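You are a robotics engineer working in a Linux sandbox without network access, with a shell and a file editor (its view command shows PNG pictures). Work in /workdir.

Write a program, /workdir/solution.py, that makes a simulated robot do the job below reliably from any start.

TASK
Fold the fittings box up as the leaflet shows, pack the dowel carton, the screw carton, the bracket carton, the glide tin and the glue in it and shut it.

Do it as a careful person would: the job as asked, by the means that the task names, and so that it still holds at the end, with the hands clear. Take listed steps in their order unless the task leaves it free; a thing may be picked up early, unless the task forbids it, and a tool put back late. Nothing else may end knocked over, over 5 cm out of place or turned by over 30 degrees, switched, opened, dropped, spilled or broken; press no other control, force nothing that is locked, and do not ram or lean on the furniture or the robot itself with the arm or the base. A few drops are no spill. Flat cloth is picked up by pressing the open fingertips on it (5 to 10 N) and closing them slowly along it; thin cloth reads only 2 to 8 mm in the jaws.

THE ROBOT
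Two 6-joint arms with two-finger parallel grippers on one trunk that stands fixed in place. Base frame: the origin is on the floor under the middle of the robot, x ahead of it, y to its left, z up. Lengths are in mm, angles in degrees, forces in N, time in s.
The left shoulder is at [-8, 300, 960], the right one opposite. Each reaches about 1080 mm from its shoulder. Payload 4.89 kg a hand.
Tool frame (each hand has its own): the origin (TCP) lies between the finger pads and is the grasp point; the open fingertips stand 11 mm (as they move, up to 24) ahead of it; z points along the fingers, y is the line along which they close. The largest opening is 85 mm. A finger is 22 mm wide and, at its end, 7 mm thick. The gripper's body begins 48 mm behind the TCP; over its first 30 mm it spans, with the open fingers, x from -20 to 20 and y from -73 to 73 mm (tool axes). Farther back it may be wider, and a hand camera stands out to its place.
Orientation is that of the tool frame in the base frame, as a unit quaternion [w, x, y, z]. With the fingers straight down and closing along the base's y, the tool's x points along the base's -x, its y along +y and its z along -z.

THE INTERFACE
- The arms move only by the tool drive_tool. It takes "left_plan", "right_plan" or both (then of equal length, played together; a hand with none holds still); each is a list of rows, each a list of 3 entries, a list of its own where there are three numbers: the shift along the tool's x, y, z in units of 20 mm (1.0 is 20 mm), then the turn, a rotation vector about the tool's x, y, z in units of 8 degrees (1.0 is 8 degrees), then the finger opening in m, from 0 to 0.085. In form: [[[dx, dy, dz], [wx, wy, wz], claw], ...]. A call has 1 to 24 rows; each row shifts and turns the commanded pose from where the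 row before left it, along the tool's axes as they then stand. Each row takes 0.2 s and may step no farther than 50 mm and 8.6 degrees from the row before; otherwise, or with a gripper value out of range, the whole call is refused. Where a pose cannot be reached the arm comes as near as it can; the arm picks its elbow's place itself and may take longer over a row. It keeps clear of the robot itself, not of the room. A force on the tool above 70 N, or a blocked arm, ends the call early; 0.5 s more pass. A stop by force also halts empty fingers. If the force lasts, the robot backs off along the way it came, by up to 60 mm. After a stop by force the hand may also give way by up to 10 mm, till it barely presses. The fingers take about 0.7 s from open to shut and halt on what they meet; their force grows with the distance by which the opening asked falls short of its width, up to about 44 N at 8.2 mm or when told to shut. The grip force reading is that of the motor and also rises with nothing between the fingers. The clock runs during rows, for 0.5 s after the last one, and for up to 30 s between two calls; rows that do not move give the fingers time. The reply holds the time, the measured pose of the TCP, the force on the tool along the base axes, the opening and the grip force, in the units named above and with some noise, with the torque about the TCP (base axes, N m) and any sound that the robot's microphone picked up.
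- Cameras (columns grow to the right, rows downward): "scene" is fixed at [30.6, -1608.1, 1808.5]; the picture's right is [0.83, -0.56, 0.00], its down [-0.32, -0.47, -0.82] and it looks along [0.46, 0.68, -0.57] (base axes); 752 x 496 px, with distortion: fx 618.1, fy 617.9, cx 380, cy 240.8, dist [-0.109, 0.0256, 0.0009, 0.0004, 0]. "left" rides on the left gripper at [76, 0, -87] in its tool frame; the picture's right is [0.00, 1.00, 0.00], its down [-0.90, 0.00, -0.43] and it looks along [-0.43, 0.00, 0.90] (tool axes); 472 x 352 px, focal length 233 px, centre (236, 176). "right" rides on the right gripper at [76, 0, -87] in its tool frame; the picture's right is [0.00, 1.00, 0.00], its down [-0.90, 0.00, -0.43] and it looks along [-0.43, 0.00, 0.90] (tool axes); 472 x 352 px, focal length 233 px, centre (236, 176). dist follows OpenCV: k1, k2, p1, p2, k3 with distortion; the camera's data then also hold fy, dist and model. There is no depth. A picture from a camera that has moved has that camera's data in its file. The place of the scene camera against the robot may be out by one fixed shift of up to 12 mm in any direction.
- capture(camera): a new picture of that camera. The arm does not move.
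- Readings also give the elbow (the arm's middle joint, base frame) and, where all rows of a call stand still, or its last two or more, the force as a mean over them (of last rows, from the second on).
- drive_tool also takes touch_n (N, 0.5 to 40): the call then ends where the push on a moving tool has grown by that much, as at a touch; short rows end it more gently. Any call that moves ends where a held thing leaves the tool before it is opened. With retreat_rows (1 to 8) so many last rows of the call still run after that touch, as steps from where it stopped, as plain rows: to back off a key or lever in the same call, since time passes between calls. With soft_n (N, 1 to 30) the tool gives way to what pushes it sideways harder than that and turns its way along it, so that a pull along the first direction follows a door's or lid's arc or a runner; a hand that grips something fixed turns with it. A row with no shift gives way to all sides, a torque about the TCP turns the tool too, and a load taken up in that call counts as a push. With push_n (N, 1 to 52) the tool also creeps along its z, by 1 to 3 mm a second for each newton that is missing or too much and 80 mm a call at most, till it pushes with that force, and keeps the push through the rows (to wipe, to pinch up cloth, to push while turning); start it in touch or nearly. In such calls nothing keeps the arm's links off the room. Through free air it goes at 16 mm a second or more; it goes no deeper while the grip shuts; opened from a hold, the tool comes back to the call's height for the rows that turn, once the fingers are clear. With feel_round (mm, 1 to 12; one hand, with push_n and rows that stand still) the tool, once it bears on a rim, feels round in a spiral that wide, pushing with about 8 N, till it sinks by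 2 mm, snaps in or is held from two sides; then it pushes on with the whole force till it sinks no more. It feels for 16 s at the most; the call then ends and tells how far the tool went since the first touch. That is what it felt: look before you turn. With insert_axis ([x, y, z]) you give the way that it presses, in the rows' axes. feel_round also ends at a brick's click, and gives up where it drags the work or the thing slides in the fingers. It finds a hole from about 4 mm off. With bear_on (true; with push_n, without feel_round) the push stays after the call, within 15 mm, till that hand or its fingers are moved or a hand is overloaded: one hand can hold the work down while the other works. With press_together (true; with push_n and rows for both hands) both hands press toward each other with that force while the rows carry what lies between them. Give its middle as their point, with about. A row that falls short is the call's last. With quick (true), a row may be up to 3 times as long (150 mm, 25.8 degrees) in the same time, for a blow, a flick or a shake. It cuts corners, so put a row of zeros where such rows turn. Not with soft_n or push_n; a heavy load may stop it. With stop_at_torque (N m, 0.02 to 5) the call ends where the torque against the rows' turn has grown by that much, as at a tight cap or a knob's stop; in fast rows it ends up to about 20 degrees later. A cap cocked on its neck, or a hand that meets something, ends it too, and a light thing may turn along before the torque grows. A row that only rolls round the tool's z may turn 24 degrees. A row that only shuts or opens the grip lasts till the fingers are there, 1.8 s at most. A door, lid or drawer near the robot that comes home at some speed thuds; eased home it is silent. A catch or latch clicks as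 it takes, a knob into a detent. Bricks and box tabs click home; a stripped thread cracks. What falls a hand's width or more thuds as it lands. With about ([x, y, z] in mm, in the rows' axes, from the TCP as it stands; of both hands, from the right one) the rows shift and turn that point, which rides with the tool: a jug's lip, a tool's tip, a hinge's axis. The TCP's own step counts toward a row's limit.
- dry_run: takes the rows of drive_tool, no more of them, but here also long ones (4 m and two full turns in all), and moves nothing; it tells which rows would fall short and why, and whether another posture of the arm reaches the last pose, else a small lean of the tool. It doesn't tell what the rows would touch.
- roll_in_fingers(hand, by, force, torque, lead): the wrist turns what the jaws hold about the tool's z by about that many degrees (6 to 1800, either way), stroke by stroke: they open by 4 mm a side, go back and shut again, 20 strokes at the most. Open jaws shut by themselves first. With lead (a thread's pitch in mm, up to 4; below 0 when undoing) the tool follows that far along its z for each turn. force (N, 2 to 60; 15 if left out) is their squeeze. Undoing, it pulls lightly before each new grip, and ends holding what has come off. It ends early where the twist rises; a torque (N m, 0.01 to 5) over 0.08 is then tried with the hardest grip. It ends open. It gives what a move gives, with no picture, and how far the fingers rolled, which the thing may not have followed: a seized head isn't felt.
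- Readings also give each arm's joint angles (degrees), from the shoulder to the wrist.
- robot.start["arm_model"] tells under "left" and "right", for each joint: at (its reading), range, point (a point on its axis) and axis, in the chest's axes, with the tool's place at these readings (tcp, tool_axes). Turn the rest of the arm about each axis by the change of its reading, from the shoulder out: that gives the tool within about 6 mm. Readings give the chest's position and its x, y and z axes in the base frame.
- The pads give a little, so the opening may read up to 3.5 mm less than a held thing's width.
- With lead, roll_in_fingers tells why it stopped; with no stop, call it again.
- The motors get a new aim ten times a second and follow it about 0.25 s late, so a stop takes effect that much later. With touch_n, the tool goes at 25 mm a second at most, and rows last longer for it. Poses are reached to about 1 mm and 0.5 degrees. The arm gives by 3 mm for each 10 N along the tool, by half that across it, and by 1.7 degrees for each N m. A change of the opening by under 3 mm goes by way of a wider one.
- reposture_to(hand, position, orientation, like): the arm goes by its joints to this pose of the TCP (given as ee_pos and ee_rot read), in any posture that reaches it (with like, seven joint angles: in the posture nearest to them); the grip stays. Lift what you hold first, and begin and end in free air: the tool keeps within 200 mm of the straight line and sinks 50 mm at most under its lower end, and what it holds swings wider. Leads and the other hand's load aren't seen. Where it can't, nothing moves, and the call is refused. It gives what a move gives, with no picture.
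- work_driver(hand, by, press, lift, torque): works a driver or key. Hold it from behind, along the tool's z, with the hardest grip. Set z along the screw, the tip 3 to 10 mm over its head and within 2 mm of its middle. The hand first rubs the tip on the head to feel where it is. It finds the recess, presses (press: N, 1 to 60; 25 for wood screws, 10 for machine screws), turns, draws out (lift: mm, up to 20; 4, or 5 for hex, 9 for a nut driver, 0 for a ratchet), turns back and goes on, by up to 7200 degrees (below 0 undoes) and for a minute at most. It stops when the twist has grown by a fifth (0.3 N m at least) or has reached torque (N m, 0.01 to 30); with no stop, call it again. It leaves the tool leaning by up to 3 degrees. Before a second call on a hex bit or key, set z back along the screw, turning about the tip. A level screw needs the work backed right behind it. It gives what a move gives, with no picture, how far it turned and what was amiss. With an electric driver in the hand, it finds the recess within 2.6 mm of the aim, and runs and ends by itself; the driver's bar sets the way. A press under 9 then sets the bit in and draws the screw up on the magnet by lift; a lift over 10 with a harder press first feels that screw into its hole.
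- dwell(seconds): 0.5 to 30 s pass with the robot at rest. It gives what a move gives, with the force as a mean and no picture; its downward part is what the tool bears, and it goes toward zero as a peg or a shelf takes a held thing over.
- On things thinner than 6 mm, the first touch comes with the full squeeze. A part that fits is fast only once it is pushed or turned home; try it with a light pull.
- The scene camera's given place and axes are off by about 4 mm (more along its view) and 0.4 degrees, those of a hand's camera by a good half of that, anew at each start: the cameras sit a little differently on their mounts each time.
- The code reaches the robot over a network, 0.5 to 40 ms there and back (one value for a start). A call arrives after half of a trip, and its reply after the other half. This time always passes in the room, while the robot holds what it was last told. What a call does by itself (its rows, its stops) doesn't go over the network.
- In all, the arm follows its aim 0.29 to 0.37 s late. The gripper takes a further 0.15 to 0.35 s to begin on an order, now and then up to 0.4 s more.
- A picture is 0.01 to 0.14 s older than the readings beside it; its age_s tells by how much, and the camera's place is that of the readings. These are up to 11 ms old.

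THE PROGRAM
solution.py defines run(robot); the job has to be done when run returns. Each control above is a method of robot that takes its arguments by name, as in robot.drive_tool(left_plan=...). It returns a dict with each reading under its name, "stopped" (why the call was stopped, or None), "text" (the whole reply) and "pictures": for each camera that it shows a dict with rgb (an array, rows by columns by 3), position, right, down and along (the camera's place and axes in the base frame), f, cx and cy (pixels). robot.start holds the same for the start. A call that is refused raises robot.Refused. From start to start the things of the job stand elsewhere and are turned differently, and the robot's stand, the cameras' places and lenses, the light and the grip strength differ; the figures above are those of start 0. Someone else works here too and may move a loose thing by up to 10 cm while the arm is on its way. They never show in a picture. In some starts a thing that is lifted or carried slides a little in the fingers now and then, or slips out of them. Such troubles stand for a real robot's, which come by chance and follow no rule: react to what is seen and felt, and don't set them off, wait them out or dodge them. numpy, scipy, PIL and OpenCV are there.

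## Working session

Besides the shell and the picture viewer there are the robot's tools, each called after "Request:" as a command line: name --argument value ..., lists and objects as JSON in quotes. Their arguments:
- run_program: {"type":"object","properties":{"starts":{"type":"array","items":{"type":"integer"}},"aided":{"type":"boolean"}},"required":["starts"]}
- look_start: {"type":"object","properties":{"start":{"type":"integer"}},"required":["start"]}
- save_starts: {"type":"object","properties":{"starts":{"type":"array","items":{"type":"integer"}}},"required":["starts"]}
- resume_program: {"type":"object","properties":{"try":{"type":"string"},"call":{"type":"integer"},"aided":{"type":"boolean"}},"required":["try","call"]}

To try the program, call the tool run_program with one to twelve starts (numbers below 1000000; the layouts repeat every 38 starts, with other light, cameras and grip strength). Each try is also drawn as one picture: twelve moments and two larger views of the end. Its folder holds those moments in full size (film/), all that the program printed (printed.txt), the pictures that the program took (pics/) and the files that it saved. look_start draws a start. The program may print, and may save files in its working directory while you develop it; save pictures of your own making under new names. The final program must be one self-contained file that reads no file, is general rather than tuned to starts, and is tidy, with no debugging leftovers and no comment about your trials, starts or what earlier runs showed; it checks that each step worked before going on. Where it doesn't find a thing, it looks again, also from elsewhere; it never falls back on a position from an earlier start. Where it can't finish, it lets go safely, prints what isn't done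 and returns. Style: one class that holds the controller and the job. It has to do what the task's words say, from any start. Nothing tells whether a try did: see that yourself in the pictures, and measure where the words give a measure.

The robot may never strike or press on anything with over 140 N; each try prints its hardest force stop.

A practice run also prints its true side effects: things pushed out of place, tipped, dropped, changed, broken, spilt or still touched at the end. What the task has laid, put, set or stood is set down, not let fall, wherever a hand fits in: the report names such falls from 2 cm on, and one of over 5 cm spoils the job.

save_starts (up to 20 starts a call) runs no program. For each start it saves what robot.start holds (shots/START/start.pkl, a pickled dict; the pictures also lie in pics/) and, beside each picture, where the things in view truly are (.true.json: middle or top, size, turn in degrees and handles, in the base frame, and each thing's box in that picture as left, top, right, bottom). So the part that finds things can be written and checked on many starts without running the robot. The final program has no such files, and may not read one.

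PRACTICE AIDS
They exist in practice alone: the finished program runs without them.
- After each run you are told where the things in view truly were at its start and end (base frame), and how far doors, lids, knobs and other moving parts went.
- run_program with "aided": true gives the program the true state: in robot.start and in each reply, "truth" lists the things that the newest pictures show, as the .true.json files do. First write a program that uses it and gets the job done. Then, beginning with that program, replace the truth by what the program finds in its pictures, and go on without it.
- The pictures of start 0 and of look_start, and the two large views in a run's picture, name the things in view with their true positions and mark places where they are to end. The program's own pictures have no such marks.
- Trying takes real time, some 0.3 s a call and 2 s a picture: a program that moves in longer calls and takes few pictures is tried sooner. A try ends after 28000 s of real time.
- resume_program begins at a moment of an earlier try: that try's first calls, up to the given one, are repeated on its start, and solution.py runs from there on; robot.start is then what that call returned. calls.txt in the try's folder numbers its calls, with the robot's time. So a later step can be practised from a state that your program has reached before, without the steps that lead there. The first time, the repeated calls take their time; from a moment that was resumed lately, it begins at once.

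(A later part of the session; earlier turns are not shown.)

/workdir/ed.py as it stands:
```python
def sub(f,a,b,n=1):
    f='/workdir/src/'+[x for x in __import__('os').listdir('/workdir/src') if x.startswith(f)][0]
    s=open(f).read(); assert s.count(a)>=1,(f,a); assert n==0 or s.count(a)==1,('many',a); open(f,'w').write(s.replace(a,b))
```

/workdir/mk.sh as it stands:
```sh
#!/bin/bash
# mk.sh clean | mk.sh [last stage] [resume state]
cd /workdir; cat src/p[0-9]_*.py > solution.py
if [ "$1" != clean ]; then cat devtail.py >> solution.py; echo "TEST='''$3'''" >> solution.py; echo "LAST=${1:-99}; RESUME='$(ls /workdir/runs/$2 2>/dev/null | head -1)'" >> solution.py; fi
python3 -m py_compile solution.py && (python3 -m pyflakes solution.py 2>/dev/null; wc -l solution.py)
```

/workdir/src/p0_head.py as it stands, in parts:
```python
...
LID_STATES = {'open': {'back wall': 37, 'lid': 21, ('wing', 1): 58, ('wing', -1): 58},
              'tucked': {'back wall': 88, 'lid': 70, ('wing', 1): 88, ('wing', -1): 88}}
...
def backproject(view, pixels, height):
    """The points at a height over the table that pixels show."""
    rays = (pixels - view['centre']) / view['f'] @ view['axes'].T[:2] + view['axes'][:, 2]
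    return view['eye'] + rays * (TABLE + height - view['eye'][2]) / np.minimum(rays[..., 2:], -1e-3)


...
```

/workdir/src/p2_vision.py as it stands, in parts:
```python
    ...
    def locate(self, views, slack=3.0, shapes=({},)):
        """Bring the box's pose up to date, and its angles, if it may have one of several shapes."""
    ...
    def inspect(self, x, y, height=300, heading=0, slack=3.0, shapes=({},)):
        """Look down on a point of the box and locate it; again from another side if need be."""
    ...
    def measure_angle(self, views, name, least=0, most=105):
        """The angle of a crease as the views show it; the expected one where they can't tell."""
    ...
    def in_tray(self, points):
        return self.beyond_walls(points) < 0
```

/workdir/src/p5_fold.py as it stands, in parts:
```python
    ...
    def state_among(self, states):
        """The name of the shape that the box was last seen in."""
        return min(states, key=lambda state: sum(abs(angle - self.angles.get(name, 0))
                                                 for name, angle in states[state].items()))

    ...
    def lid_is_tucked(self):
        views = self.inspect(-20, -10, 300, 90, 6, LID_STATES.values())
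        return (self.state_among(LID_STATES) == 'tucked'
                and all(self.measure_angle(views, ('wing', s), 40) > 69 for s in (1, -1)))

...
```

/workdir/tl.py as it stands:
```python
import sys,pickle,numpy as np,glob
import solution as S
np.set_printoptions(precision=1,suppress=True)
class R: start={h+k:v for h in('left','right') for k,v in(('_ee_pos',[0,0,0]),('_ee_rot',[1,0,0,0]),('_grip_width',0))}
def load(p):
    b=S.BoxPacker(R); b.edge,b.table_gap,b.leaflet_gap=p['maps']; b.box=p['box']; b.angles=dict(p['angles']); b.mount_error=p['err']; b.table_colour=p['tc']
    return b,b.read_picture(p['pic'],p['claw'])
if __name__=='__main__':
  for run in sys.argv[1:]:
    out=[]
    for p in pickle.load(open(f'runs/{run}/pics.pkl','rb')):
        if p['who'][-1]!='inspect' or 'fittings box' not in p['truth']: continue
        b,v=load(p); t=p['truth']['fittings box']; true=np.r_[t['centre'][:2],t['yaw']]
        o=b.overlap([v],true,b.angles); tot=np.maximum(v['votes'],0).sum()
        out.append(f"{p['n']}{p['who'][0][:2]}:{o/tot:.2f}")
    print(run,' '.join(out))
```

View /workdir/v/a.png

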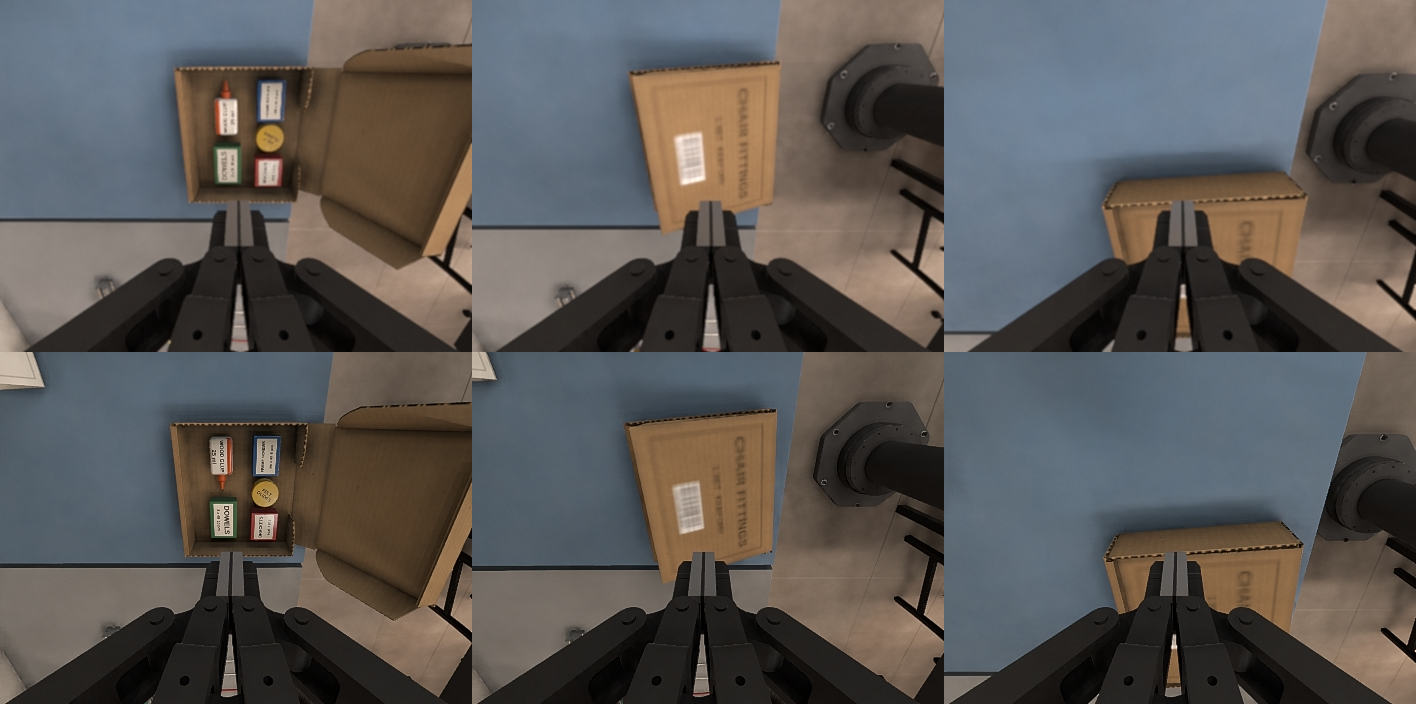

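```bash
cd /workdir; cat > /tmp/e.py <<'E'
from ed import sub
sub('p5','''        views = self.inspect(-20, -10, 300, 90, 6, LID_STATES.values())
        return (self.state_among(LID_STATES) == 'tucked'
                and all(self.measure_angle(views, ('wing', s), 40) > 69 for s in (1, -1)))
''','''        """Whether the lid hides the items and no wing stands out."""
        views = self.inspect(-20, -10, 300, 90, 6, LID_STATES.values())
        inside = self.in_tray(backproject(views[-1], views[-1]['pixels'], 25))
        hidden = sum(views[-1][colour][inside].sum() for colour in ('green', 'yellow')) < 150
        self.angles.update(LID_STATES['tucked' if hidden else 'open'])
        return self.locate(views, 6) and hidden and all(
            self.measure_angle(views, ('wing', s), 40) > 69 for s in (1, -1))
''')
E
python3 /tmp/e.py; ./mk.sh 99; cat > tl2.py <<'E'
from tl import *
import time
for run,ns in (('063_start12',(427,439,454)),('063_start25',(470,483)),('063_start2',(456,468,470,482)),('063_start6',(458,470,)),('063_start29',(481,493))):
    for p in pickle.load(open(f'runs/{run}/pics.pkl','rb')):
        if p['n'] not in ns: continue
        b,v=load(p); t=p['truth']['fittings box']
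        def insp(*a): b.locate([v],6,S.LID_STATES.values()); return [v]
        b.inspect=insp; r=b.lid_is_tucked()
        inside=b.in_tray(S.backproject(v,v['pixels'],25))
        print(run,p['n'],r,b.box-np.r_[t['centre'][:2],t['yaw']],[int(v[c][inside].sum()) for c in ('green','yellow','red')])
E
python3 tl2.py
```

```text
1803 solution.py
063_start12 427 False [-0.9 -1.7 -0.2] [441, 292, 298]
063_start12 439 False [-2.2 -0.1 -0.6] [578, 744, 440]
063_start12 454 False [-1.7 -0.8 -0.7] [635, 798, 488]
063_start25 470 False [-2.4 -1.  -0.2] [353, 295, 275]
063_start25 483 False [-2.  -0.4 -0.7] [558, 758, 432]
063_start2 456 False [-2.3 -1.2 -0. ] [387, 157, 274]
063_start2 468 True [-1.8  0.7 -0.4] [0, 0, 0]
063_start2 470 True [-2.1  0.5 -0.4] [0, 0, 0]
063_start2 482 True [-3.9  0.  -0.2] [0, 0, 0]
063_start6 458 False [-1.4 -0.6 -0.1] [488, 64, 332]
063_start6 470 True [-2.3 -0.4 -0.2] [0, 0, 0]
063_start29 481 False [-2.6 -1.4 -0.2] [422, 160, 264]
063_start29 493 True [-3.1 -1.  -0.3] [0, 0, 0]
```

Request:
run_program --starts '[0,12,25,34,17,1,3,4,5,7,8,9]' --aided true

```text
start 0: the program ran to its end; ended at 1093 s after 477 calls; force stops 0; side effects: none; picture: runs/064_start0/film.png
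truly, at the start (base frame, mm): fittings box middle [774.0, -469.0, 741.0], turned -160.0 degrees; dowel carton middle [845.0, -17.0, 753.0], turned -91.0 degrees; fittings box inside top [775.0, -471.0, 743.0], turned -160.0 degrees; screw carton middle [711.0, -134.0, 752.0], turned -179.0 degrees; bracket carton middle [957.0, -361.0, 754.0], turned 101.0 degrees; glide tin middle [653.0, -230.0, 751.0], turned -30.0 degrees; glue middle [855.0, -185.0, 750.0], turned -80.0 degrees; fittings box right side middle [655.0, -513.0, 741.0], turned to 0.0 degrees (shut 90.0, open 0.0); fittings box right front ear middle [615.0, -402.0, 741.0], turned to -0.0 degrees (shut 90.0, open 0.0); fittings box right back ear middle [695.0, -622.0, 741.0], turned to 0.0 degrees (shut 90.0, open 0.0); fittings box front wall middle [734.0, -360.0, 741.0], turned to -0.0 degrees (shut 90.0, open 0.0); fittings box wall top middle [725.0, -333.0, 741.0], turned to -0.0 degrees (shut 90.0, open 0.0); fittings box inner wall middle [715.0, -307.0, 741.0], turned to -0.0 degrees (shut 90.0, open 0.0); fittings box right lid wing middle [744.0, -727.0, 741.0], turned to 0.0 degrees (shut 90.0, open 0.0)
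truly, at the end (base frame, mm): fittings box middle [725.0, -75.0, 741.0], turned 93.0 degrees; dowel carton middle [752.0, -28.0, 756.0], turned -87.0 degrees; fittings box inside top [723.0, -75.0, 743.0], turned 93.0 degrees; screw carton middle [688.0, -133.0, 755.0], turned -87.0 degrees; glide tin middle [686.0, -78.0, 754.0], turned 39.0 degrees; glue middle [756.0, -117.0, 753.0], turned -87.0 degrees; fittings box right side middle [719.0, 26.0, 767.0], turned to 89.9 degrees (shut 90.0, open 0.0); fittings box back wall middle [634.0, -80.0, 767.0], turned to 90.5 degrees (shut 90.0, open 0.0); fittings box lid middle [721.0, -75.0, 790.0], turned to 90.4 degrees (shut 90.0, open 0.0); fittings box right front ear middle [809.0, 2.0, 767.0], turned to 89.6 degrees (shut 90.0, open 0.0)
truly, parts that move: fittings box right side turns from 90 (shut) to 0 (open) degrees: 0 at the start, 0 to 151.8 on the way, 89.9 at the end; fittings box right front ear turns from 90 (shut) to 0 (open) degrees: -0 at the start, -48.8 to 147.7 on the way, 89.6 at the end; fittings box right back ear turns from 90 (shut) to 0 (open) degrees: 0 at the start, -48.8 to 159.8 on the way, 91 at the end; fittings box front wall turns from 90 (shut) to 0 (open) degrees: -0 at the start, -0.1 to 93.3 on the way, 89.5 at the end; fittings box wall top turns from 90 (shut) to 0 (open) degrees: -0 at the start, -0 to 97.7 on the way, 81.1 at the end; fittings box inner wall turns from 90 (shut) to 0 (open) degrees: -0 at the start, -1 to 109.8 on the way, 97.9 at the end; fittings box right lid wing turns from 90 (shut) to 0 (open) degrees: 0 at the start, 0 to 109.9 on the way, 87.9 at the end; fittings box lid flap turns from 90 (shut) to 0 (open) degrees: 0 at the start, -0.1 to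 168 on the way, 100 at the end
[0:0@0s] [1:15@30s] The glide tin slipped; picking it up again.
[2:94@200s] [3:121@264s] [4:129@280s] [5:182@393s] [6:201@448s] [7:219@501s] [8:262@596s] [9:334@744s] [10:360@824s] [11:370@854s] [12:454@1028s] The box is folded, packed and shut.

start 12: the program ran to its end; ended at 1092 s after 497 calls; force stops 0; side effects: none; picture: runs/064_start12/film.png
truly, at the start (base frame, mm): fittings box middle [819.0, -539.0, 741.0], turned -177.0 degrees; dowel carton middle [769.0, -120.0, 753.0], turned -67.0 degrees; fittings box inside top [819.0, -540.0, 743.0], turned -177.0 degrees; screw carton middle [873.0, -182.0, 752.0], turned -31.0 degrees; bracket carton middle [884.0, -264.0, 754.0], turned -46.0 degrees; glide tin middle [666.0, -85.0, 751.0], turned 101.0 degrees; glue middle [762.0, -200.0, 750.0], turned -170.0 degrees; fittings box right front ear middle [686.0, -428.0, 741.0], turned to -0.0 degrees (shut 90.0, open 0.0); fittings box right side middle [692.0, -546.0, 741.0], turned to 0.0 degrees (shut 90.0, open 0.0); fittings box right back ear middle [699.0, -662.0, 741.0], turned to 0.0 degrees (shut 90.0, open 0.0)
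truly, at the end (base frame, mm): dowel carton middle [749.0, -25.0, 756.0], turned -86.0 degrees; fittings box inside top [722.0, -78.0, 743.0], turned 94.0 degrees; bracket carton middle [680.0, -24.0, 757.0], turned 94.0 degrees; glide tin middle [683.0, -78.0, 754.0], turned 173.0 degrees; glue middle [751.0, -121.0, 753.0], turned -86.0 degrees; fittings box right lid wing middle [715.0, 19.0, 769.0], turned to 87.9 degrees (shut 90.0, open 0.0); fittings box right side middle [717.0, 23.0, 767.0], turned to 89.9 degrees (shut 90.0, open 0.0); fittings box back wall middle [632.0, -84.0, 767.0], turned to 90.5 degrees (shut 90.0, open 0.0); fittings box lid middle [719.0, -78.0, 789.0], turned to 91.4 degrees (shut 90.0, open 0.0)
truly, parts that move: fittings box right front ear turns from 90 (shut) to 0 (open) degrees: -0 at the start, -54.5 to 150 on the way, 89.6 at the end; fittings box right side turns from 90 (shut) to 0 (open) degrees: 0 at the start, 0 to 153.5 on the way, 89.9 at the end; fittings box right back ear turns from 90 (shut) to 0 (open) degrees: 0 at the start, -54.5 to 159.2 on the way, 90 at the end; fittings box right lid wing turns from 90 (shut) to 0 (open) degrees: 0 at the start, 0 to 112.5 on the way, 87.9 at the end; fittings box lid flap turns from 90 (shut) to 0 (open) degrees: 0 at the start, -0.1 to 166.7 on the way, 99.2 at the end; fittings box lid turns from 90 (shut) to 0 (open) degrees: 0 at the start, -0.3 to 91.4 on the way, 91.4 at the end; fittings box back wall turns from 90 (shut) to 0 (open) degrees: -0 at the start, -0.2 to 90.5 on the way, 90.5 at the end; fittings box front wall turns from 90 (shut) to 0 (open) degrees: -0 at the start, -0.1 to 93.7 on the way, 89.5 at the end
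[0:0@0s] [1:13@26s] [2:85@183s] [3:123@266s] [4:131@282s] [5:176@381s] [6:195@434s] [7:214@487s] [8:256@578s] [9:344@740s] [10:370@817s] [11:380@846s] [12:474@1028s] The box is folded, packed and shut.

start 25: the program ran to its end; ended at 1123 s after 503 calls; force stops 0; side effects: none; picture: runs/064_start25/film.png
truly, at the start (base frame, mm): fittings box middle [851.0, -481.0, 741.0], turned 163.0 degrees; dowel carton middle [723.0, -254.0, 753.0], turned -68.0 degrees; fittings box inside top [851.0, -483.0, 743.0], turned 163.0 degrees; screw carton middle [897.0, -232.0, 752.0], turned -1.0 degrees; bracket carton middle [731.0, -34.0, 754.0], turned -27.0 degrees; glide tin middle [981.0, -203.0, 751.0], turned 63.0 degrees; glue middle [936.0, -102.0, 750.0], turned 66.0 degrees; fittings box right back ear middle [696.0, -556.0, 741.0], turned to 0.0 degrees (shut 90.0, open 0.0); fittings box right side middle [730.0, -444.0, 741.0], turned to 0.0 degrees (shut 90.0, open 0.0); fittings box right lid wing middle [672.0, -669.0, 741.0], turned to 0.0 degrees (shut 90.0, open 0.0); fittings box right front ear middle [764.0, -332.0, 741.0], turned to -0.0 degrees (shut 90.0, open 0.0); fittings box back wall middle [817.0, -593.0, 741.0], turned to -0.0 degrees (shut 90.0, open 0.0); fittings box lid middle [784.0, -700.0, 741.0], turned to 0.0 degrees (shut 90.0, open 0.0)
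truly, at the end (base frame, mm): fittings box middle [748.0, -43.0, 741.0], turned 93.0 degrees; dowel carton middle [777.0, 3.0, 756.0], turned 93.0 degrees; fittings box inside top [747.0, -43.0, 743.0], turned 93.0 degrees; bracket carton middle [706.0, 13.0, 757.0], turned 93.0 degrees; glue middle [779.0, -84.0, 753.0], turned 93.0 degrees; fittings box right lid wing middle [741.0, 54.0, 769.0], turned to 87.9 degrees (shut 90.0, open 0.0); fittings box right side middle [743.0, 58.0, 767.0], turned to 89.9 degrees (shut 90.0, open 0.0); fittings box back wall middle [657.0, -48.0, 767.0], turned to 90.4 degrees (shut 90.0, open 0.0); fittings box lid middle [744.0, -43.0, 789.0], turned to 91.4 degrees (shut 90.0, open 0.0); fittings box right front ear middle [833.0, 34.0, 767.0], turned to 89.6 degrees (shut 90.0, open 0.0); fittings box wall top middle [837.0, -38.0, 792.0], turned to 82.8 degrees (shut 90.0, open 0.0)
truly, parts that move: fittings box right back ear turns from 90 (shut) to 0 (open) degrees: 0 at the start, -60.7 to 160.1 on the way, 89.9 at the end; fittings box right side turns from 90 (shut) to 0 (open) degrees: 0 at the start, -0.1 to 155.3 on the way, 89.9 at the end; fittings box right lid wing turns from 90 (shut) to 0 (open) degrees: 0 at the start, 0 to 110.4 on the way, 87.9 at the end; fittings box right front ear turns from 90 (shut) to 0 (open) degrees: -0 at the start, -60.7 to 156.5 on the way, 89.6 at the end; fittings box back wall turns from 90 (shut) to 0 (open) degrees: -0 at the start, -0.2 to 90.4 on the way, 90.4 at the end; fittings box lid turns from 90 (shut) to 0 (open) degrees: 0 at the start, -0.2 to 91.4 on the way, 91.4 at the end; fittings box lid flap turns from 90 (shut) to 0 (open) degrees: 0 at the start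, -0.1 to 168.4 on the way, 100.1 at the end; fittings box front wall turns from 90 (shut) to 0 (open) degrees: -0 at the start, -0 to 92 on the way, 89.5 at the end
[0:0@0s] [1:11@22s] The glide tin slipped; picking it up again.
[2:84@171s] [3:140@299s] [4:148@315s] [5:200@425s] [6:219@478s] [7:238@533s] [8:288@634s] [9:359@777s] [10:385@856s] [11:395@885s] [12:480@1058s] The box is folded, packed and shut.

start 34: the program ran to its end; ended at 1205 s after 562 calls; force stops 1, the hardest at 70 N; side effects: none; picture: runs/064_start34/film.png
truly, at the start (base frame, mm): fittings box middle [870.0, -522.0, 741.0], turned 143.0 degrees; dowel carton middle [756.0, -162.0, 753.0], turned -120.0 degrees; fittings box inside top [869.0, -524.0, 743.0], turned 143.0 degrees; screw carton middle [661.0, -149.0, 752.0], turned -40.0 degrees; bracket carton middle [803.0, -21.0, 754.0], turned -94.0 degrees; glide tin middle [778.0, -270.0, 751.0], turned 4.0 degrees; glue middle [944.0, -157.0, 750.0], turned 30.0 degrees; fittings box right lid wing middle [637.0, -637.0, 741.0], turned to 0.0 degrees (shut 90.0, open 0.0); fittings box right back ear middle [699.0, -539.0, 741.0], turned to 0.0 degrees (shut 90.0, open 0.0); fittings box right side middle [768.0, -446.0, 741.0], turned to -0.0 degrees (shut 90.0, open 0.0); fittings box lid middle [733.0, -705.0, 741.0], turned to 0.0 degrees (shut 90.0, open 0.0); fittings box back wall middle [800.0, -616.0, 741.0], turned to -0.0 degrees (shut 90.0, open 0.0); fittings box lid flap middle [668.0, -790.0, 741.0], turned to 0.0 degrees (shut 90.0, open 0.0)
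truly, at the end (base frame, mm): fittings box middle [731.0, -76.0, 741.0], turned 95.0 degrees; dowel carton middle [754.0, -29.0, 756.0], turned -85.0 degrees; fittings box inside top [729.0, -76.0, 743.0], turned 95.0 degrees; screw carton middle [695.0, -137.0, 755.0], turned 95.0 degrees; bracket carton middle [684.0, -25.0, 757.0], turned -85.0 degrees; glide tin middle [688.0, -79.0, 754.0], turned 80.0 degrees; glue middle [763.0, -117.0, 753.0], turned 95.0 degrees; fittings box right side middle [721.0, 26.0, 767.0], turned to 89.2 degrees (shut 90.0, open 0.0); fittings box back wall middle [640.0, -84.0, 767.0], turned to 90.5 degrees (shut 90.0, open 0.0); fittings box lid middle [726.0, -76.0, 791.0], turned to 89.5 degrees (shut 90.0, open 0.0); fittings box right front ear middle [812.0, 5.0, 767.0], turned to 89.6 degrees (shut 90.0, open 0.0)
truly, parts that move: fittings box right lid wing turns from 90 (shut) to 0 (open) degrees: 0 at the start, 0 to 112 on the way, 87.8 at the end; fittings box right back ear turns from 90 (shut) to 0 (open) degrees: 0 at the start, -52.4 to 158.1 on the way, 91.2 at the end; fittings box right side turns from 90 (shut) to 0 (open) degrees: -0 at the start, -0.4 to 152.8 on the way, 89.2 at the end; fittings box lid turns from 90 (shut) to 0 (open) degrees: 0 at the start, -1.5 to 89.5 on the way, 89.5 at the end; fittings box back wall turns from 90 (shut) to 0 (open) degrees: -0 at the start, -0.1 to 90.5 on the way, 90.5 at the end; fittings box lid flap turns from 90 (shut) to 0 (open) degrees: 0 at the start, -0.1 to 170.8 on the way, 101.7 at the end; fittings box left lid wing turns from 90 (shut) to 0 (open) degrees: 0 at the start, 0 to 110.3 on the way, 87.8 at the end; fittings box right front ear turns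 from 90 (shut) to 0 (open) degrees: -0 at the start, -52.4 to 149.3 on the way, 89.6 at the end
[0:0@0s] [1:11@22s] [2:77@161s] [3:125@268s] [4:133@284s] [5:175@378s] [6:194@430s] [7:213@482s] [8:330@703s] [9:404@844s] [10:430@920s] [11:440@949s] The bracket carton slipped; picking it up again.
[12:539@1143s] The box is folded, packed and shut.

start 17: the program ran to its end; ended at 1046 s after 469 calls; force stops 0; side effects: none; picture: runs/064_start17/film.png
truly, at the start (base frame, mm): fittings box middle [818.0, -433.0, 741.0], turned -168.0 degrees; dowel carton middle [1012.0, -89.0, 753.0], turned 159.0 degrees; fittings box inside top [819.0, -435.0, 743.0], turned -168.0 degrees; screw carton middle [907.0, 43.0, 752.0], turned 43.0 degrees; bracket carton middle [790.0, -144.0, 754.0], turned -63.0 degrees; glide tin middle [789.0, -57.0, 751.0], turned -58.0 degrees; glue middle [879.0, -161.0, 750.0], turned -164.0 degrees; fittings box right front ear middle [670.0, -345.0, 741.0], turned to -0.0 degrees (shut 90.0, open 0.0); fittings box right side middle [695.0, -460.0, 741.0], turned to 0.0 degrees (shut 90.0, open 0.0); fittings box right back ear middle [719.0, -574.0, 741.0], turned to 0.0 degrees (shut 90.0, open 0.0)
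truly, at the end (base frame, mm): fittings box middle [745.0, -43.0, 741.0], turned 93.0 degrees; dowel carton middle [772.0, 7.0, 756.0], turned -87.0 degrees; fittings box inside top [743.0, -43.0, 743.0], turned 93.0 degrees; screw carton middle [707.0, -103.0, 755.0], turned 93.0 degrees; bracket carton middle [701.0, 14.0, 757.0], turned 93.0 degrees; glide tin middle [706.0, -44.0, 754.0], turned 12.0 degrees; glue middle [777.0, -84.0, 753.0], turned -87.0 degrees; fittings box right side middle [739.0, 58.0, 767.0], turned to 90.0 degrees (shut 90.0, open 0.0); fittings box back wall middle [653.0, -48.0, 767.0], turned to 90.5 degrees (shut 90.0, open 0.0); fittings box lid middle [740.0, -43.0, 790.0], turned to 90.7 degrees (shut 90.0, open 0.0); fittings box right front ear middle [829.0, 34.0, 767.0], turned to 89.6 degrees (shut 90.0, open 0.0); fittings box wall top middle [833.0, -38.0, 792.0], turned to 82.1 degrees (shut 90.0, open 0.0); fittings box left back ear middle [661.0, -121.0, 766.0], turned to 90.0 degrees (shut 90.0, open 0.0)
truly, parts that move: fittings box right front ear turns from 90 (shut) to 0 (open) degrees: -0 at the start, -60 to 148.2 on the way, 89.6 at the end; fittings box right side turns from 90 (shut) to 0 (open) degrees: 0 at the start, 0 to 155.1 on the way, 90 at the end; fittings box right back ear turns from 90 (shut) to 0 (open) degrees: 0 at the start, -60 to 154.7 on the way, 90 at the end; fittings box right lid wing turns from 90 (shut) to 0 (open) degrees: 0 at the start, 0 to 108.6 on the way, 87.9 at the end; fittings box lid flap turns from 90 (shut) to 0 (open) degrees: 0 at the start, -0.1 to 166.5 on the way, 99.1 at the end; fittings box back wall turns from 90 (shut) to 0 (open) degrees: -0 at the start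, -0.2 to 90.5 on the way, 90.5 at the end; fittings box front wall turns from 90 (shut) to 0 (open) degrees: -0 at the start, -0.1 to 93 on the way, 89.5 at the end; fittings box wall top turns from 90 (shut) to 0 (open) degrees: -0 at the start, -0 to 97.7 on the way, 82.1 at the end
[0:0@0s] [1:11@22s] [2:85@179s] [3:121@256s] [4:129@272s] [5:173@370s] [6:192@423s] [7:211@476s] [8:254@569s] [9:326@711s] [10:352@788s] [11:362@817s] [12:446@984s] The box is folded, packed and shut.

start 1: the program ran to its end; ended at 1035 s after 481 calls; force stops 0; side effects: none; picture: runs/064_start1/film.png
truly, at the start (base frame, mm): fittings box middle [801.0, -495.0, 741.0], turned 177.0 degrees; dowel carton middle [856.0, -195.0, 753.0], turned 115.0 degrees; fittings box inside top [801.0, -497.0, 743.0], turned 177.0 degrees; screw carton middle [718.0, -131.0, 752.0], turned -51.0 degrees; bracket carton middle [955.0, -277.0, 754.0], turned -73.0 degrees; glide tin middle [617.0, -146.0, 751.0], turned 143.0 degrees; glue middle [808.0, -23.0, 750.0], turned 81.0 degrees; fittings box right front ear middle [680.0, -372.0, 741.0], turned to -0.0 degrees (shut 90.0, open 0.0); fittings box right side middle [674.0, -489.0, 741.0], turned to 0.0 degrees (shut 90.0, open 0.0); fittings box right back ear middle [669.0, -605.0, 741.0], turned to 0.0 degrees (shut 90.0, open 0.0); fittings box front wall middle [806.0, -378.0, 741.0], turned to -0.0 degrees (shut 90.0, open 0.0); fittings box wall top middle [808.0, -350.0, 741.0], turned to -0.0 degrees (shut 90.0, open 0.0); fittings box inner wall middle [809.0, -322.0, 741.0], turned to -0.0 degrees (shut 90.0, open 0.0)
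truly, at the end (base frame, mm): fittings box middle [727.0, -74.0, 741.0], turned 94.0 degrees; dowel carton middle [755.0, -26.0, 756.0], turned -86.0 degrees; fittings box inside top [725.0, -74.0, 743.0], turned 94.0 degrees; screw carton middle [691.0, -135.0, 755.0], turned 94.0 degrees; glide tin middle [688.0, -77.0, 754.0], turned -131.0 degrees; glue middle [760.0, -115.0, 753.0], turned 93.0 degrees; fittings box right side middle [720.0, 28.0, 767.0], turned to 89.9 degrees (shut 90.0, open 0.0); fittings box back wall middle [636.0, -79.0, 767.0], turned to 90.5 degrees (shut 90.0, open 0.0); fittings box lid middle [722.0, -74.0, 789.0], turned to 91.1 degrees (shut 90.0, open 0.0); fittings box right front ear middle [810.0, 4.0, 767.0], turned to 89.6 degrees (shut 90.0, open 0.0)
truly, parts that move: fittings box right front ear turns from 90 (shut) to 0 (open) degrees: -0 at the start, -55.7 to 146.5 on the way, 89.6 at the end; fittings box right side turns from 90 (shut) to 0 (open) degrees: 0 at the start, 0 to 153.8 on the way, 89.9 at the end; fittings box right back ear turns from 90 (shut) to 0 (open) degrees: 0 at the start, -55.7 to 159.1 on the way, 90.6 at the end; fittings box front wall turns from 90 (shut) to 0 (open) degrees: -0 at the start, -0 to 93.6 on the way, 89.5 at the end; fittings box wall top turns from 90 (shut) to 0 (open) degrees: -0 at the start, -0 to 97.7 on the way, 82.6 at the end; fittings box inner wall turns from 90 (shut) to 0 (open) degrees: -0 at the start, -1.2 to 108.6 on the way, 96.6 at the end; fittings box right lid wing turns from 90 (shut) to 0 (open) degrees: 0 at the start, 0 to 109.3 on the way, 87.9 at the end; fittings box lid flap turns from 90 (shut) to 0 (open) degrees: 0 at the start, -0.1 to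 167.6 on the way, 99.8 at the end
[0:0@0s] [1:13@25s] [2:73@155s] [3:110@236s] [4:118@251s] [5:170@357s] [6:189@409s] [7:208@460s] [8:250@546s] [9:326@688s] [10:352@764s] [11:362@792s] The glide tin slipped; picking it up again.
[12:458@974s] The box is folded, packed and shut.

start 3: the program ran to its end; ended at 1027 s after 463 calls; force stops 0; side effects: none; picture: runs/064_start3/film.png
truly, at the start (base frame, mm): fittings box middle [771.0, -492.0, 741.0], turned -170.0 degrees; dowel carton middle [692.0, -233.0, 753.0], turned -157.0 degrees; fittings box inside top [772.0, -494.0, 743.0], turned -170.0 degrees; screw carton middle [747.0, -105.0, 752.0], turned -28.0 degrees; bracket carton middle [673.0, -70.0, 754.0], turned -88.0 degrees; glide tin middle [945.0, -214.0, 751.0], turned -142.0 degrees; glue middle [827.0, -212.0, 750.0], turned -48.0 degrees; fittings box right front ear middle [626.0, -398.0, 741.0], turned to -0.0 degrees (shut 90.0, open 0.0); fittings box right side middle [647.0, -514.0, 741.0], turned to 0.0 degrees (shut 90.0, open 0.0); fittings box front wall middle [751.0, -377.0, 741.0], turned to -0.0 degrees (shut 90.0, open 0.0); fittings box right back ear middle [667.0, -629.0, 741.0], turned to 0.0 degrees (shut 90.0, open 0.0); fittings box wall top middle [746.0, -349.0, 741.0], turned to -0.0 degrees (shut 90.0, open 0.0); fittings box inner wall middle [741.0, -322.0, 741.0], turned to -0.0 degrees (shut 90.0, open 0.0); fittings box back wall middle [792.0, -607.0, 741.0], turned to -0.0 degrees (shut 90.0, open 0.0); fittings box right lid wing middle [697.0, -740.0, 741.0], turned to 0.0 degrees (shut 90.0, open 0.0); fittings box left front ear middle [875.0, -354.0, 741.0], turned to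 -0.0 degrees (shut 90.0, open 0.0)
truly, at the end (base frame, mm): fittings box middle [724.0, -72.0, 741.0], turned 94.0 degrees; dowel carton middle [751.0, -26.0, 756.0], turned -86.0 degrees; fittings box inside top [722.0, -72.0, 743.0], turned 94.0 degrees; screw carton middle [688.0, -131.0, 755.0], turned 94.0 degrees; bracket carton middle [681.0, -19.0, 757.0], turned -86.0 degrees; glue middle [756.0, -115.0, 753.0], turned 94.0 degrees; fittings box right lid wing middle [716.0, 25.0, 770.0], turned to 87.9 degrees (shut 90.0, open 0.0); fittings box right side middle [717.0, 29.0, 767.0], turned to 89.7 degrees (shut 90.0, open 0.0); fittings box lid middle [719.0, -73.0, 790.0], turned to 90.6 degrees (shut 90.0, open 0.0)
truly, parts that move: fittings box right front ear turns from 90 (shut) to 0 (open) degrees: -0 at the start, -20.8 to 148.9 on the way, 89.6 at the end; fittings box right side turns from 90 (shut) to 0 (open) degrees: 0 at the start, 0 to 150.2 on the way, 89.7 at the end; fittings box front wall turns from 90 (shut) to 0 (open) degrees: -0 at the start, -0 to 94.1 on the way, 89.5 at the end; fittings box right back ear turns from 90 (shut) to 0 (open) degrees: 0 at the start, -42.7 to 158.8 on the way, 90.5 at the end; fittings box wall top turns from 90 (shut) to 0 (open) degrees: -0 at the start, -0 to 98.1 on the way, 82.8 at the end; fittings box inner wall turns from 90 (shut) to 0 (open) degrees: -0 at the start, -1.9 to 109 on the way, 96.3 at the end; fittings box back wall turns from 90 (shut) to 0 (open) degrees: -0 at the start, -0.2 to 90.5 on the way, 90.5 at the end; fittings box right lid wing turns from 90 (shut) to 0 (open) degrees: 0 at the start, 0 to 109.1 on the way, 87.9 at the end
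[0:0@0s] [1:13@25s] [2:76@159s] [3:113@240s] [4:121@255s] [5:165@352s] [6:184@405s] [7:203@456s] [8:246@549s] [9:319@689s] [10:345@765s] [11:355@794s] [12:440@965s] The box is folded, packed and shut.

start 4: the program ran to its end; ended at 1128 s after 506 calls; force stops 1, the hardest at 73 N; side effects: none; picture: runs/064_start4/film.png
truly, at the start (base frame, mm): fittings box middle [815.0, -472.0, 741.0], turned -165.0 degrees; dowel carton middle [764.0, 6.0, 753.0], turned -15.0 degrees; fittings box inside top [816.0, -474.0, 743.0], turned -165.0 degrees; screw carton middle [815.0, -163.0, 752.0], turned -146.0 degrees; bracket carton middle [985.0, -146.0, 754.0], turned -32.0 degrees; glide tin middle [705.0, -84.0, 751.0], turned 179.0 degrees; glue middle [858.0, 37.0, 750.0], turned 124.0 degrees; fittings box right front ear middle [662.0, -393.0, 741.0], turned to -0.0 degrees (shut 90.0, open 0.0); fittings box right side middle [693.0, -506.0, 741.0], turned to 0.0 degrees (shut 90.0, open 0.0); fittings box wall top middle [777.0, -332.0, 741.0], turned to -0.0 degrees (shut 90.0, open 0.0); fittings box front wall middle [784.0, -360.0, 741.0], turned to -0.0 degrees (shut 90.0, open 0.0); fittings box inner wall middle [769.0, -305.0, 741.0], turned to -0.0 degrees (shut 90.0, open 0.0); fittings box right back ear middle [724.0, -618.0, 741.0], turned to 0.0 degrees (shut 90.0, open 0.0); fittings box back wall middle [846.0, -585.0, 741.0], turned to -0.0 degrees (shut 90.0, open 0.0); fittings box left front ear middle [906.0, -325.0, 741.0], turned to -0.0 degrees (shut 90.0, open 0.0); fittings box left side middle [937.0, -439.0, 741.0], turned to 0.0 degrees (shut 90.0, open 0.0)
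truly, at the end (base frame, mm): fittings box middle [862.0, -51.0, 741.0], turned 101.0 degrees; dowel carton middle [880.0, 10.0, 756.0], turned 102.0 degrees; fittings box inside top [861.0, -51.0, 743.0], turned 101.0 degrees; screw carton middle [841.0, -99.0, 755.0], turned -76.0 degrees; bracket carton middle [811.0, 9.0, 757.0], turned 101.0 degrees; glide tin middle [820.0, -38.0, 754.0], turned -99.0 degrees; glue middle [902.0, -67.0, 753.0], turned -77.0 degrees; fittings box right lid wing middle [680.0, 24.0, 857.0], turned to 57.8 degrees (shut 90.0, open 0.0); fittings box lid flap middle [662.0, -89.0, 926.0], turned to 100.0 degrees (shut 90.0, open 0.0); fittings box lid middle [688.0, -84.0, 845.0], turned to 20.9 degrees (shut 90.0, open 0.0); fittings box right back ear middle [762.0, 6.0, 767.0], turned to 90.1 degrees (shut 90.0, open 0.0); fittings box right side middle [843.0, 50.0, 767.0], turned to 88.8 degrees (shut 90.0, open 0.0); fittings box back wall middle [753.0, -71.0, 757.0], turned to 37.2 degrees (shut 90.0, open 0.0)
truly, parts that move: fittings box right front ear turns from 90 (shut) to 0 (open) degrees: -0 at the start, -50.6 to 148 on the way, 89.6 at the end; fittings box right side turns from 90 (shut) to 0 (open) degrees: 0 at the start, -0.1 to 152.3 on the way, 88.8 at the end; fittings box wall top turns from 90 (shut) to 0 (open) degrees: -0 at the start, -0 to 98.2 on the way, 80 at the end; fittings box front wall turns from 90 (shut) to 0 (open) degrees: -0 at the start, -0 to 93.4 on the way, 89.5 at the end; fittings box inner wall turns from 90 (shut) to 0 (open) degrees: -0 at the start, -0.6 to 109.1 on the way, 99 at the end; fittings box right back ear turns from 90 (shut) to 0 (open) degrees: 0 at the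 start, -50.6 to 159.4 on the way, 90.1 at the end; fittings box back wall turns from 90 (shut) to 0 (open) degrees: -0 at the start, -0.2 to 76.3 on the way, 37.2 at the end; fittings box left front ear turns from 90 (shut) to 0 (open) degrees: -0 at the start, -31 to 144.1 on the way, 89.6 at the end
[0:0@0s] [1:13@25s] [2:98@198s] [3:132@274s] [4:140@290s] [5:183@386s] [6:202@439s] [7:221@490s] [8:263@580s] [9:335@721s] [10:360@797s] [11:370@825s] The screw carton slipped; picking it up again.
[12:463@1012s] Could not shut the box: stopped in row 9 (right hand): the force on the tool passed its limit at 73 N (the readings are from after the stop).
[12:478@1052s] Could not shut the box: a pose was out of reach.
[12:488@1079s] Could not shut the box: a pose was out of reach.
[12:498@1106s] Could not shut the box: a pose was out of reach.
Not done: shut the box.

start 5: the program ran to its end; ended at 1056 s after 468 calls; force stops 0; side effects: none; picture: runs/064_start5/film.png
truly, at the start (base frame, mm): fittings box middle [734.0, -492.0, 741.0], turned 169.0 degrees; dowel carton middle [902.0, -64.0, 753.0], turned 155.0 degrees; fittings box inside top [733.0, -494.0, 743.0], turned 169.0 degrees; screw carton middle [929.0, -295.0, 752.0], turned 86.0 degrees; bracket carton middle [641.0, -213.0, 754.0], turned -77.0 degrees; glide tin middle [721.0, -235.0, 751.0], turned -130.0 degrees; glue middle [870.0, -169.0, 750.0], turned -8.0 degrees; fittings box right side middle [609.0, -468.0, 741.0], turned to 0.0 degrees (shut 90.0, open 0.0); fittings box right back ear middle [588.0, -583.0, 741.0], turned to 0.0 degrees (shut 90.0, open 0.0); fittings box right front ear middle [631.0, -353.0, 741.0], turned to -0.0 degrees (shut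 90.0, open 0.0); fittings box back wall middle [712.0, -607.0, 741.0], turned to -0.0 degrees (shut 90.0, open 0.0); fittings box right lid wing middle [576.0, -698.0, 741.0], turned to 0.0 degrees (shut 90.0, open 0.0); fittings box front wall middle [756.0, -377.0, 741.0], turned to -0.0 degrees (shut 90.0, open 0.0); fittings box wall top middle [761.0, -349.0, 741.0], turned to -0.0 degrees (shut 90.0, open 0.0); fittings box lid middle [691.0, -716.0, 741.0], turned to 0.0 degrees (shut 90.0, open 0.0); fittings box inner wall middle [766.0, -322.0, 741.0], turned to -0.0 degrees (shut 90.0, open 0.0)
truly, at the end (base frame, mm): fittings box middle [724.0, -76.0, 741.0], turned 94.0 degrees; dowel carton middle [751.0, -26.0, 756.0], turned -86.0 degrees; fittings box inside top [722.0, -76.0, 743.0], turned 94.0 degrees; bracket carton middle [682.0, -24.0, 757.0], turned -86.0 degrees; glide tin middle [683.0, -78.0, 754.0], turned -51.0 degrees; glue middle [756.0, -119.0, 753.0], turned 94.0 degrees; fittings box right side middle [717.0, 25.0, 767.0], turned to 89.9 degrees (shut 90.0, open 0.0); fittings box back wall middle [633.0, -82.0, 767.0], turned to 90.5 degrees (shut 90.0, open 0.0); fittings box lid middle [720.0, -76.0, 788.0], turned to 91.7 degrees (shut 90.0, open 0.0); fittings box right front ear middle [807.0, 2.0, 767.0], turned to 89.6 degrees (shut 90.0, open 0.0)
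truly, parts that move: fittings box right side turns from 90 (shut) to 0 (open) degrees: 0 at the start, 0 to 153.4 on the way, 89.9 at the end; fittings box right back ear turns from 90 (shut) to 0 (open) degrees: 0 at the start, -54.4 to 160.9 on the way, 91.4 at the end; fittings box right front ear turns from 90 (shut) to 0 (open) degrees: -0 at the start, -54.4 to 150.5 on the way, 89.6 at the end; fittings box back wall turns from 90 (shut) to 0 (open) degrees: -0 at the start, -0.2 to 90.5 on the way, 90.5 at the end; fittings box right lid wing turns from 90 (shut) to 0 (open) degrees: 0 at the start, 0 to 111.3 on the way, 87.9 at the end; fittings box front wall turns from 90 (shut) to 0 (open) degrees: -0 at the start, -0.1 to 93.3 on the way, 89.5 at the end; fittings box wall top turns from 90 (shut) to 0 (open) degrees: -0 at the start, -0 to 97.9 on the way, 83.2 at the end; fittings box lid turns from 90 (shut) to 0 (open) degrees: 0 at the start, -0.3 to 91.7 on the way, 91.7 at the end
[0:0@0s] [1:13@26s] [2:73@158s] [3:109@242s] [4:117@257s] [5:160@356s] [6:178@409s] [7:196@460s] [8:240@554s] [9:316@700s] [10:342@778s] [11:352@807s] The bracket carton slipped; picking it up again.
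[12:445@993s] The box is folded, packed and shut.

start 7: the program ran to its end; ended at 1372 s after 604 calls; force stops 0; side effects: none; picture: runs/064_start7/film.png
truly, at the start (base frame, mm): fittings box middle [780.0, -492.0, 741.0], turned 137.0 degrees; dowel carton middle [684.0, -115.0, 753.0], turned -67.0 degrees; fittings box inside top [779.0, -493.0, 743.0], turned 137.0 degrees; screw carton middle [821.0, -226.0, 752.0], turned -163.0 degrees; bracket carton middle [779.0, -118.0, 754.0], turned -66.0 degrees; glide tin middle [677.0, -245.0, 751.0], turned -106.0 degrees; glue middle [868.0, -129.0, 750.0], turned 114.0 degrees; fittings box right lid wing middle [537.0, -580.0, 741.0], turned to 0.0 degrees (shut 90.0, open 0.0); fittings box right back ear middle [609.0, -490.0, 741.0], turned to 0.0 degrees (shut 90.0, open 0.0); fittings box right side middle [688.0, -405.0, 741.0], turned to 0.0 degrees (shut 90.0, open 0.0); fittings box right front ear middle [769.0, -319.0, 741.0], turned to 0.0 degrees (shut 90.0, open 0.0); fittings box lid middle [624.0, -658.0, 741.0], turned to -0.0 degrees (shut 90.0, open 0.0); fittings box back wall middle [700.0, -577.0, 741.0], turned to -0.0 degrees (shut 90.0, open 0.0); fittings box lid flap middle [551.0, -736.0, 741.0], turned to -0.0 degrees (shut 90.0, open 0.0)
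truly, at the end (base frame, mm): fittings box middle [746.0, -48.0, 741.0], turned -180.0 degrees; dowel carton middle [655.0, -932.0, 753.0], turned -41.0 degrees; fittings box inside top [746.0, -50.0, 743.0], turned -180.0 degrees; screw carton middle [737.0, -983.0, 752.0], turned 140.0 degrees; bracket carton middle [814.0, -840.0, 754.0], turned -29.0 degrees; glide tin middle [653.0, -1023.0, 751.0], turned -162.0 degrees; glue middle [738.0, -895.0, 750.0], turned 145.0 degrees; fittings box right front ear middle [670.0, 46.0, 769.0], turned to 77.6 degrees (shut 90.0, open 0.0); fittings box inner wall middle [744.0, 84.0, 781.0], turned to 63.5 degrees (shut 90.0, open 0.0); fittings box wall top middle [744.0, 94.0, 757.0], turned to 39.9 degrees (shut 90.0, open 0.0); fittings box front wall middle [745.0, 68.0, 748.0], turned to 14.6 degrees (shut 90.0, open 0.0); fittings box right side middle [642.0, -49.0, 767.0], turned to 85.2 degrees (shut 90.0, open 0.0); fittings box left front ear middle [821.0, 49.0, 769.0], turned to 74.1 degrees (shut 90.0, open 0.0); fittings box right lid wing middle [639.0, -224.0, 851.0], turned to 57.1 degrees (shut 90.0, open 0.0)
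truly, parts that move: fittings box right lid wing turns from 90 (shut) to 0 (open) degrees: 0 at the start, 0 to 107.8 on the way, 57.1 at the end; fittings box right back ear turns from 90 (shut) to 0 (open) degrees: 0 at the start, -50.5 to 158.9 on the way, 92 at the end; fittings box right side turns from 90 (shut) to 0 (open) degrees: 0 at the start, -0.1 to 152.3 on the way, 85.2 at the end; fittings box right front ear turns from 90 (shut) to 0 (open) degrees: 0 at the start, -50.6 to 148.2 on the way, 77.6 at the end; fittings box lid turns from 90 (shut) to 0 (open) degrees: -0 at the start, -0.2 to 19.8 on the way, 16.1 at the end; fittings box back wall turns from 90 (shut) to 0 (open) degrees: -0 at the start, -0.2 to 37.8 on the way, 37.8 at the end; fittings box lid flap turns from 90 (shut) to 0 (open) degrees: -0 at the start, -0.1 to 169.7 on the way, 101.2 at the end; fittings box left lid wing turns from 90 (shut) to 0 (open) degrees: 0 at the start, 0 to 112.1 on the way, 59.5 at the end
[0:0@0s] [1:13@25s] [2:81@172s] [3:137@295s] [4:145@310s] [5:187@406s] [6:206@460s] [7:225@513s] [8:358@785s] Could not crease the flap and the wings: the box could not be slid to where it is needed.
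[8:391@864s] [9:481@1036s] [10:507@1113s] Could not turn the box: the box could not be slid to where it is needed.
[10:540@1200s] Could not turn the box: the box could not be slid to where it is needed.
[10:573@1289s] Could not turn the box: the box could not be slid to where it is needed.
Not done: turn the box; pack the fittings; shut the box.

start 8: the program ran to its end; ended at 1107 s after 478 calls; force stops 0; side effects: none; picture: runs/064_start8/film.png
truly, at the start (base frame, mm): fittings box middle [849.0, -490.0, 741.0], turned 162.0 degrees; dowel carton middle [733.0, -230.0, 753.0], turned 144.0 degrees; fittings box inside top [848.0, -492.0, 743.0], turned 162.0 degrees; screw carton middle [705.0, -123.0, 752.0], turned 174.0 degrees; bracket carton middle [1020.0, -236.0, 754.0], turned 108.0 degrees; glide tin middle [973.0, -98.0, 751.0], turned 32.0 degrees; glue middle [879.0, -175.0, 750.0], turned 138.0 degrees; fittings box right back ear middle [692.0, -561.0, 741.0], turned to 0.0 degrees (shut 90.0, open 0.0); fittings box right lid wing middle [666.0, -674.0, 741.0], turned to 0.0 degrees (shut 90.0, open 0.0); fittings box right side middle [728.0, -451.0, 741.0], turned to 0.0 degrees (shut 90.0, open 0.0); fittings box back wall middle [812.0, -601.0, 741.0], turned to -0.0 degrees (shut 90.0, open 0.0); fittings box lid middle [778.0, -707.0, 741.0], turned to 0.0 degrees (shut 90.0, open 0.0); fittings box right front ear middle [765.0, -339.0, 741.0], turned to -0.0 degrees (shut 90.0, open 0.0); fittings box lid flap middle [744.0, -809.0, 741.0], turned to 0.0 degrees (shut 90.0, open 0.0); fittings box front wall middle [885.0, -379.0, 741.0], turned to -0.0 degrees (shut 90.0, open 0.0); fittings box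 wall top middle [894.0, -352.0, 741.0], turned to -0.0 degrees (shut 90.0, open 0.0)
truly, at the end (base frame, mm): fittings box middle [744.0, -44.0, 741.0], turned 94.0 degrees; dowel carton middle [770.0, 4.0, 756.0], turned -87.0 degrees; fittings box inside top [743.0, -44.0, 743.0], turned 94.0 degrees; screw carton middle [710.0, -103.0, 755.0], turned -86.0 degrees; bracket carton middle [699.0, 12.0, 757.0], turned -87.0 degrees; glide tin middle [704.0, -46.0, 754.0], turned 102.0 degrees; glue middle [776.0, -84.0, 753.0], turned -86.0 degrees; fittings box right side middle [738.0, 58.0, 767.0], turned to 89.8 degrees (shut 90.0, open 0.0); fittings box back wall middle [653.0, -50.0, 767.0], turned to 90.5 degrees (shut 90.0, open 0.0); fittings box lid middle [740.0, -44.0, 789.0], turned to 90.9 degrees (shut 90.0, open 0.0); fittings box right front ear middle [828.0, 34.0, 767.0], turned to 89.6 degrees (shut 90.0, open 0.0); fittings box wall top middle [833.0, -38.0, 792.0], turned to 82.4 degrees (shut 90.0, open 0.0)
truly, parts that move: fittings box right back ear turns from 90 (shut) to 0 (open) degrees: 0 at the start, -50 to 159.4 on the way, 91.4 at the end; fittings box right lid wing turns from 90 (shut) to 0 (open) degrees: 0 at the start, 0 to 109 on the way, 87.9 at the end; fittings box right side turns from 90 (shut) to 0 (open) degrees: 0 at the start, 0 to 152.2 on the way, 89.8 at the end; fittings box back wall turns from 90 (shut) to 0 (open) degrees: -0 at the start, -0.2 to 90.5 on the way, 90.5 at the end; fittings box lid turns from 90 (shut) to 0 (open) degrees: 0 at the start, -0.1 to 90.9 on the way, 90.9 at the end; fittings box right front ear turns from 90 (shut) to 0 (open) degrees: -0 at the start, -50.1 to 149 on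 the way, 89.6 at the end; fittings box lid flap turns from 90 (shut) to 0 (open) degrees: 0 at the start, -0.1 to 170.5 on the way, 101.6 at the end; fittings box front wall turns from 90 (shut) to 0 (open) degrees: -0 at the start, -0.1 to 93.3 on the way, 89.5 at the end
[0:0@0s] [1:11@23s] [2:85@184s] [3:121@266s] [4:129@282s] [5:170@381s] [6:189@435s] [7:208@491s] [8:253@588s] [9:325@736s] [10:351@815s] [11:361@845s] The glue slipped; picking it up again.
[12:455@1043s] The box is folded, packed and shut.

start 9: the program ran to its end; ended at 1097 s after 492 calls; force stops 0; side effects: none; picture: runs/064_start9/film.png
truly, at the start (base frame, mm): fittings box middle [828.0, -539.0, 741.0], turned 176.0 degrees; dowel carton middle [762.0, -268.0, 753.0], turned 20.0 degrees; fittings box inside top [828.0, -541.0, 743.0], turned 176.0 degrees; screw carton middle [849.0, -176.0, 752.0], turned 38.0 degrees; bracket carton middle [743.0, -62.0, 754.0], turned -106.0 degrees; glide tin middle [670.0, -264.0, 751.0], turned -165.0 degrees; glue middle [641.0, -123.0, 750.0], turned -85.0 degrees; fittings box right front ear middle [710.0, -413.0, 741.0], turned to -0.0 degrees (shut 90.0, open 0.0); fittings box right side middle [702.0, -531.0, 741.0], turned to 0.0 degrees (shut 90.0, open 0.0); fittings box right back ear middle [694.0, -647.0, 741.0], turned to 0.0 degrees (shut 90.0, open 0.0); fittings box front wall middle [836.0, -423.0, 741.0], turned to -0.0 degrees (shut 90.0, open 0.0); fittings box wall top middle [838.0, -394.0, 741.0], turned to -0.0 degrees (shut 90.0, open 0.0); fittings box inner wall middle [840.0, -367.0, 741.0], turned to -0.0 degrees (shut 90.0, open 0.0)
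truly, at the end (base frame, mm): fittings box middle [727.0, -73.0, 741.0], turned 94.0 degrees; dowel carton middle [753.0, -22.0, 756.0], turned 94.0 degrees; fittings box inside top [725.0, -73.0, 743.0], turned 94.0 degrees; screw carton middle [691.0, -130.0, 755.0], turned 93.0 degrees; bracket carton middle [683.0, -16.0, 757.0], turned -86.0 degrees; glide tin middle [689.0, -73.0, 754.0], turned -92.0 degrees; glue middle [759.0, -113.0, 753.0], turned -86.0 degrees; fittings box right side middle [721.0, 28.0, 767.0], turned to 89.9 degrees (shut 90.0, open 0.0); fittings box lid middle [722.0, -73.0, 788.0], turned to 92.0 degrees (shut 90.0, open 0.0); fittings box right front ear middle [811.0, 5.0, 767.0], turned to 89.6 degrees (shut 90.0, open 0.0)
truly, parts that move: fittings box right front ear turns from 90 (shut) to 0 (open) degrees: -0 at the start, -47.1 to 149.9 on the way, 89.6 at the end; fittings box right side turns from 90 (shut) to 0 (open) degrees: 0 at the start, -0.1 to 151.4 on the way, 89.9 at the end; fittings box right back ear turns from 90 (shut) to 0 (open) degrees: 0 at the start, -47.1 to 157.2 on the way, 90.5 at the end; fittings box front wall turns from 90 (shut) to 0 (open) degrees: -0 at the start, -0 to 92.3 on the way, 89.5 at the end; fittings box wall top turns from 90 (shut) to 0 (open) degrees: -0 at the start, -0 to 98.1 on the way, 82.1 at the end; fittings box inner wall turns from 90 (shut) to 0 (open) degrees: -0 at the start, -0 to 109.6 on the way, 97 at the end; fittings box right lid wing turns from 90 (shut) to 0 (open) degrees: 0 at the start, 0 to 110.5 on the way, 87.9 at the end; fittings box lid flap turns from 90 (shut) to 0 (open) degrees: 0 at the start, -0.1 to 169.6 on the way, 101.1 at the end
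[0:0@0s] [1:11@23s] [2:74@157s] [3:123@269s] [4:131@284s] [5:180@390s] [6:199@443s] [7:218@495s] [8:259@586s] [9:339@738s] [10:365@816s] [11:375@844s] The glue slipped; picking it up again.
[12:469@1034s] The box is folded, packed and shut.
```

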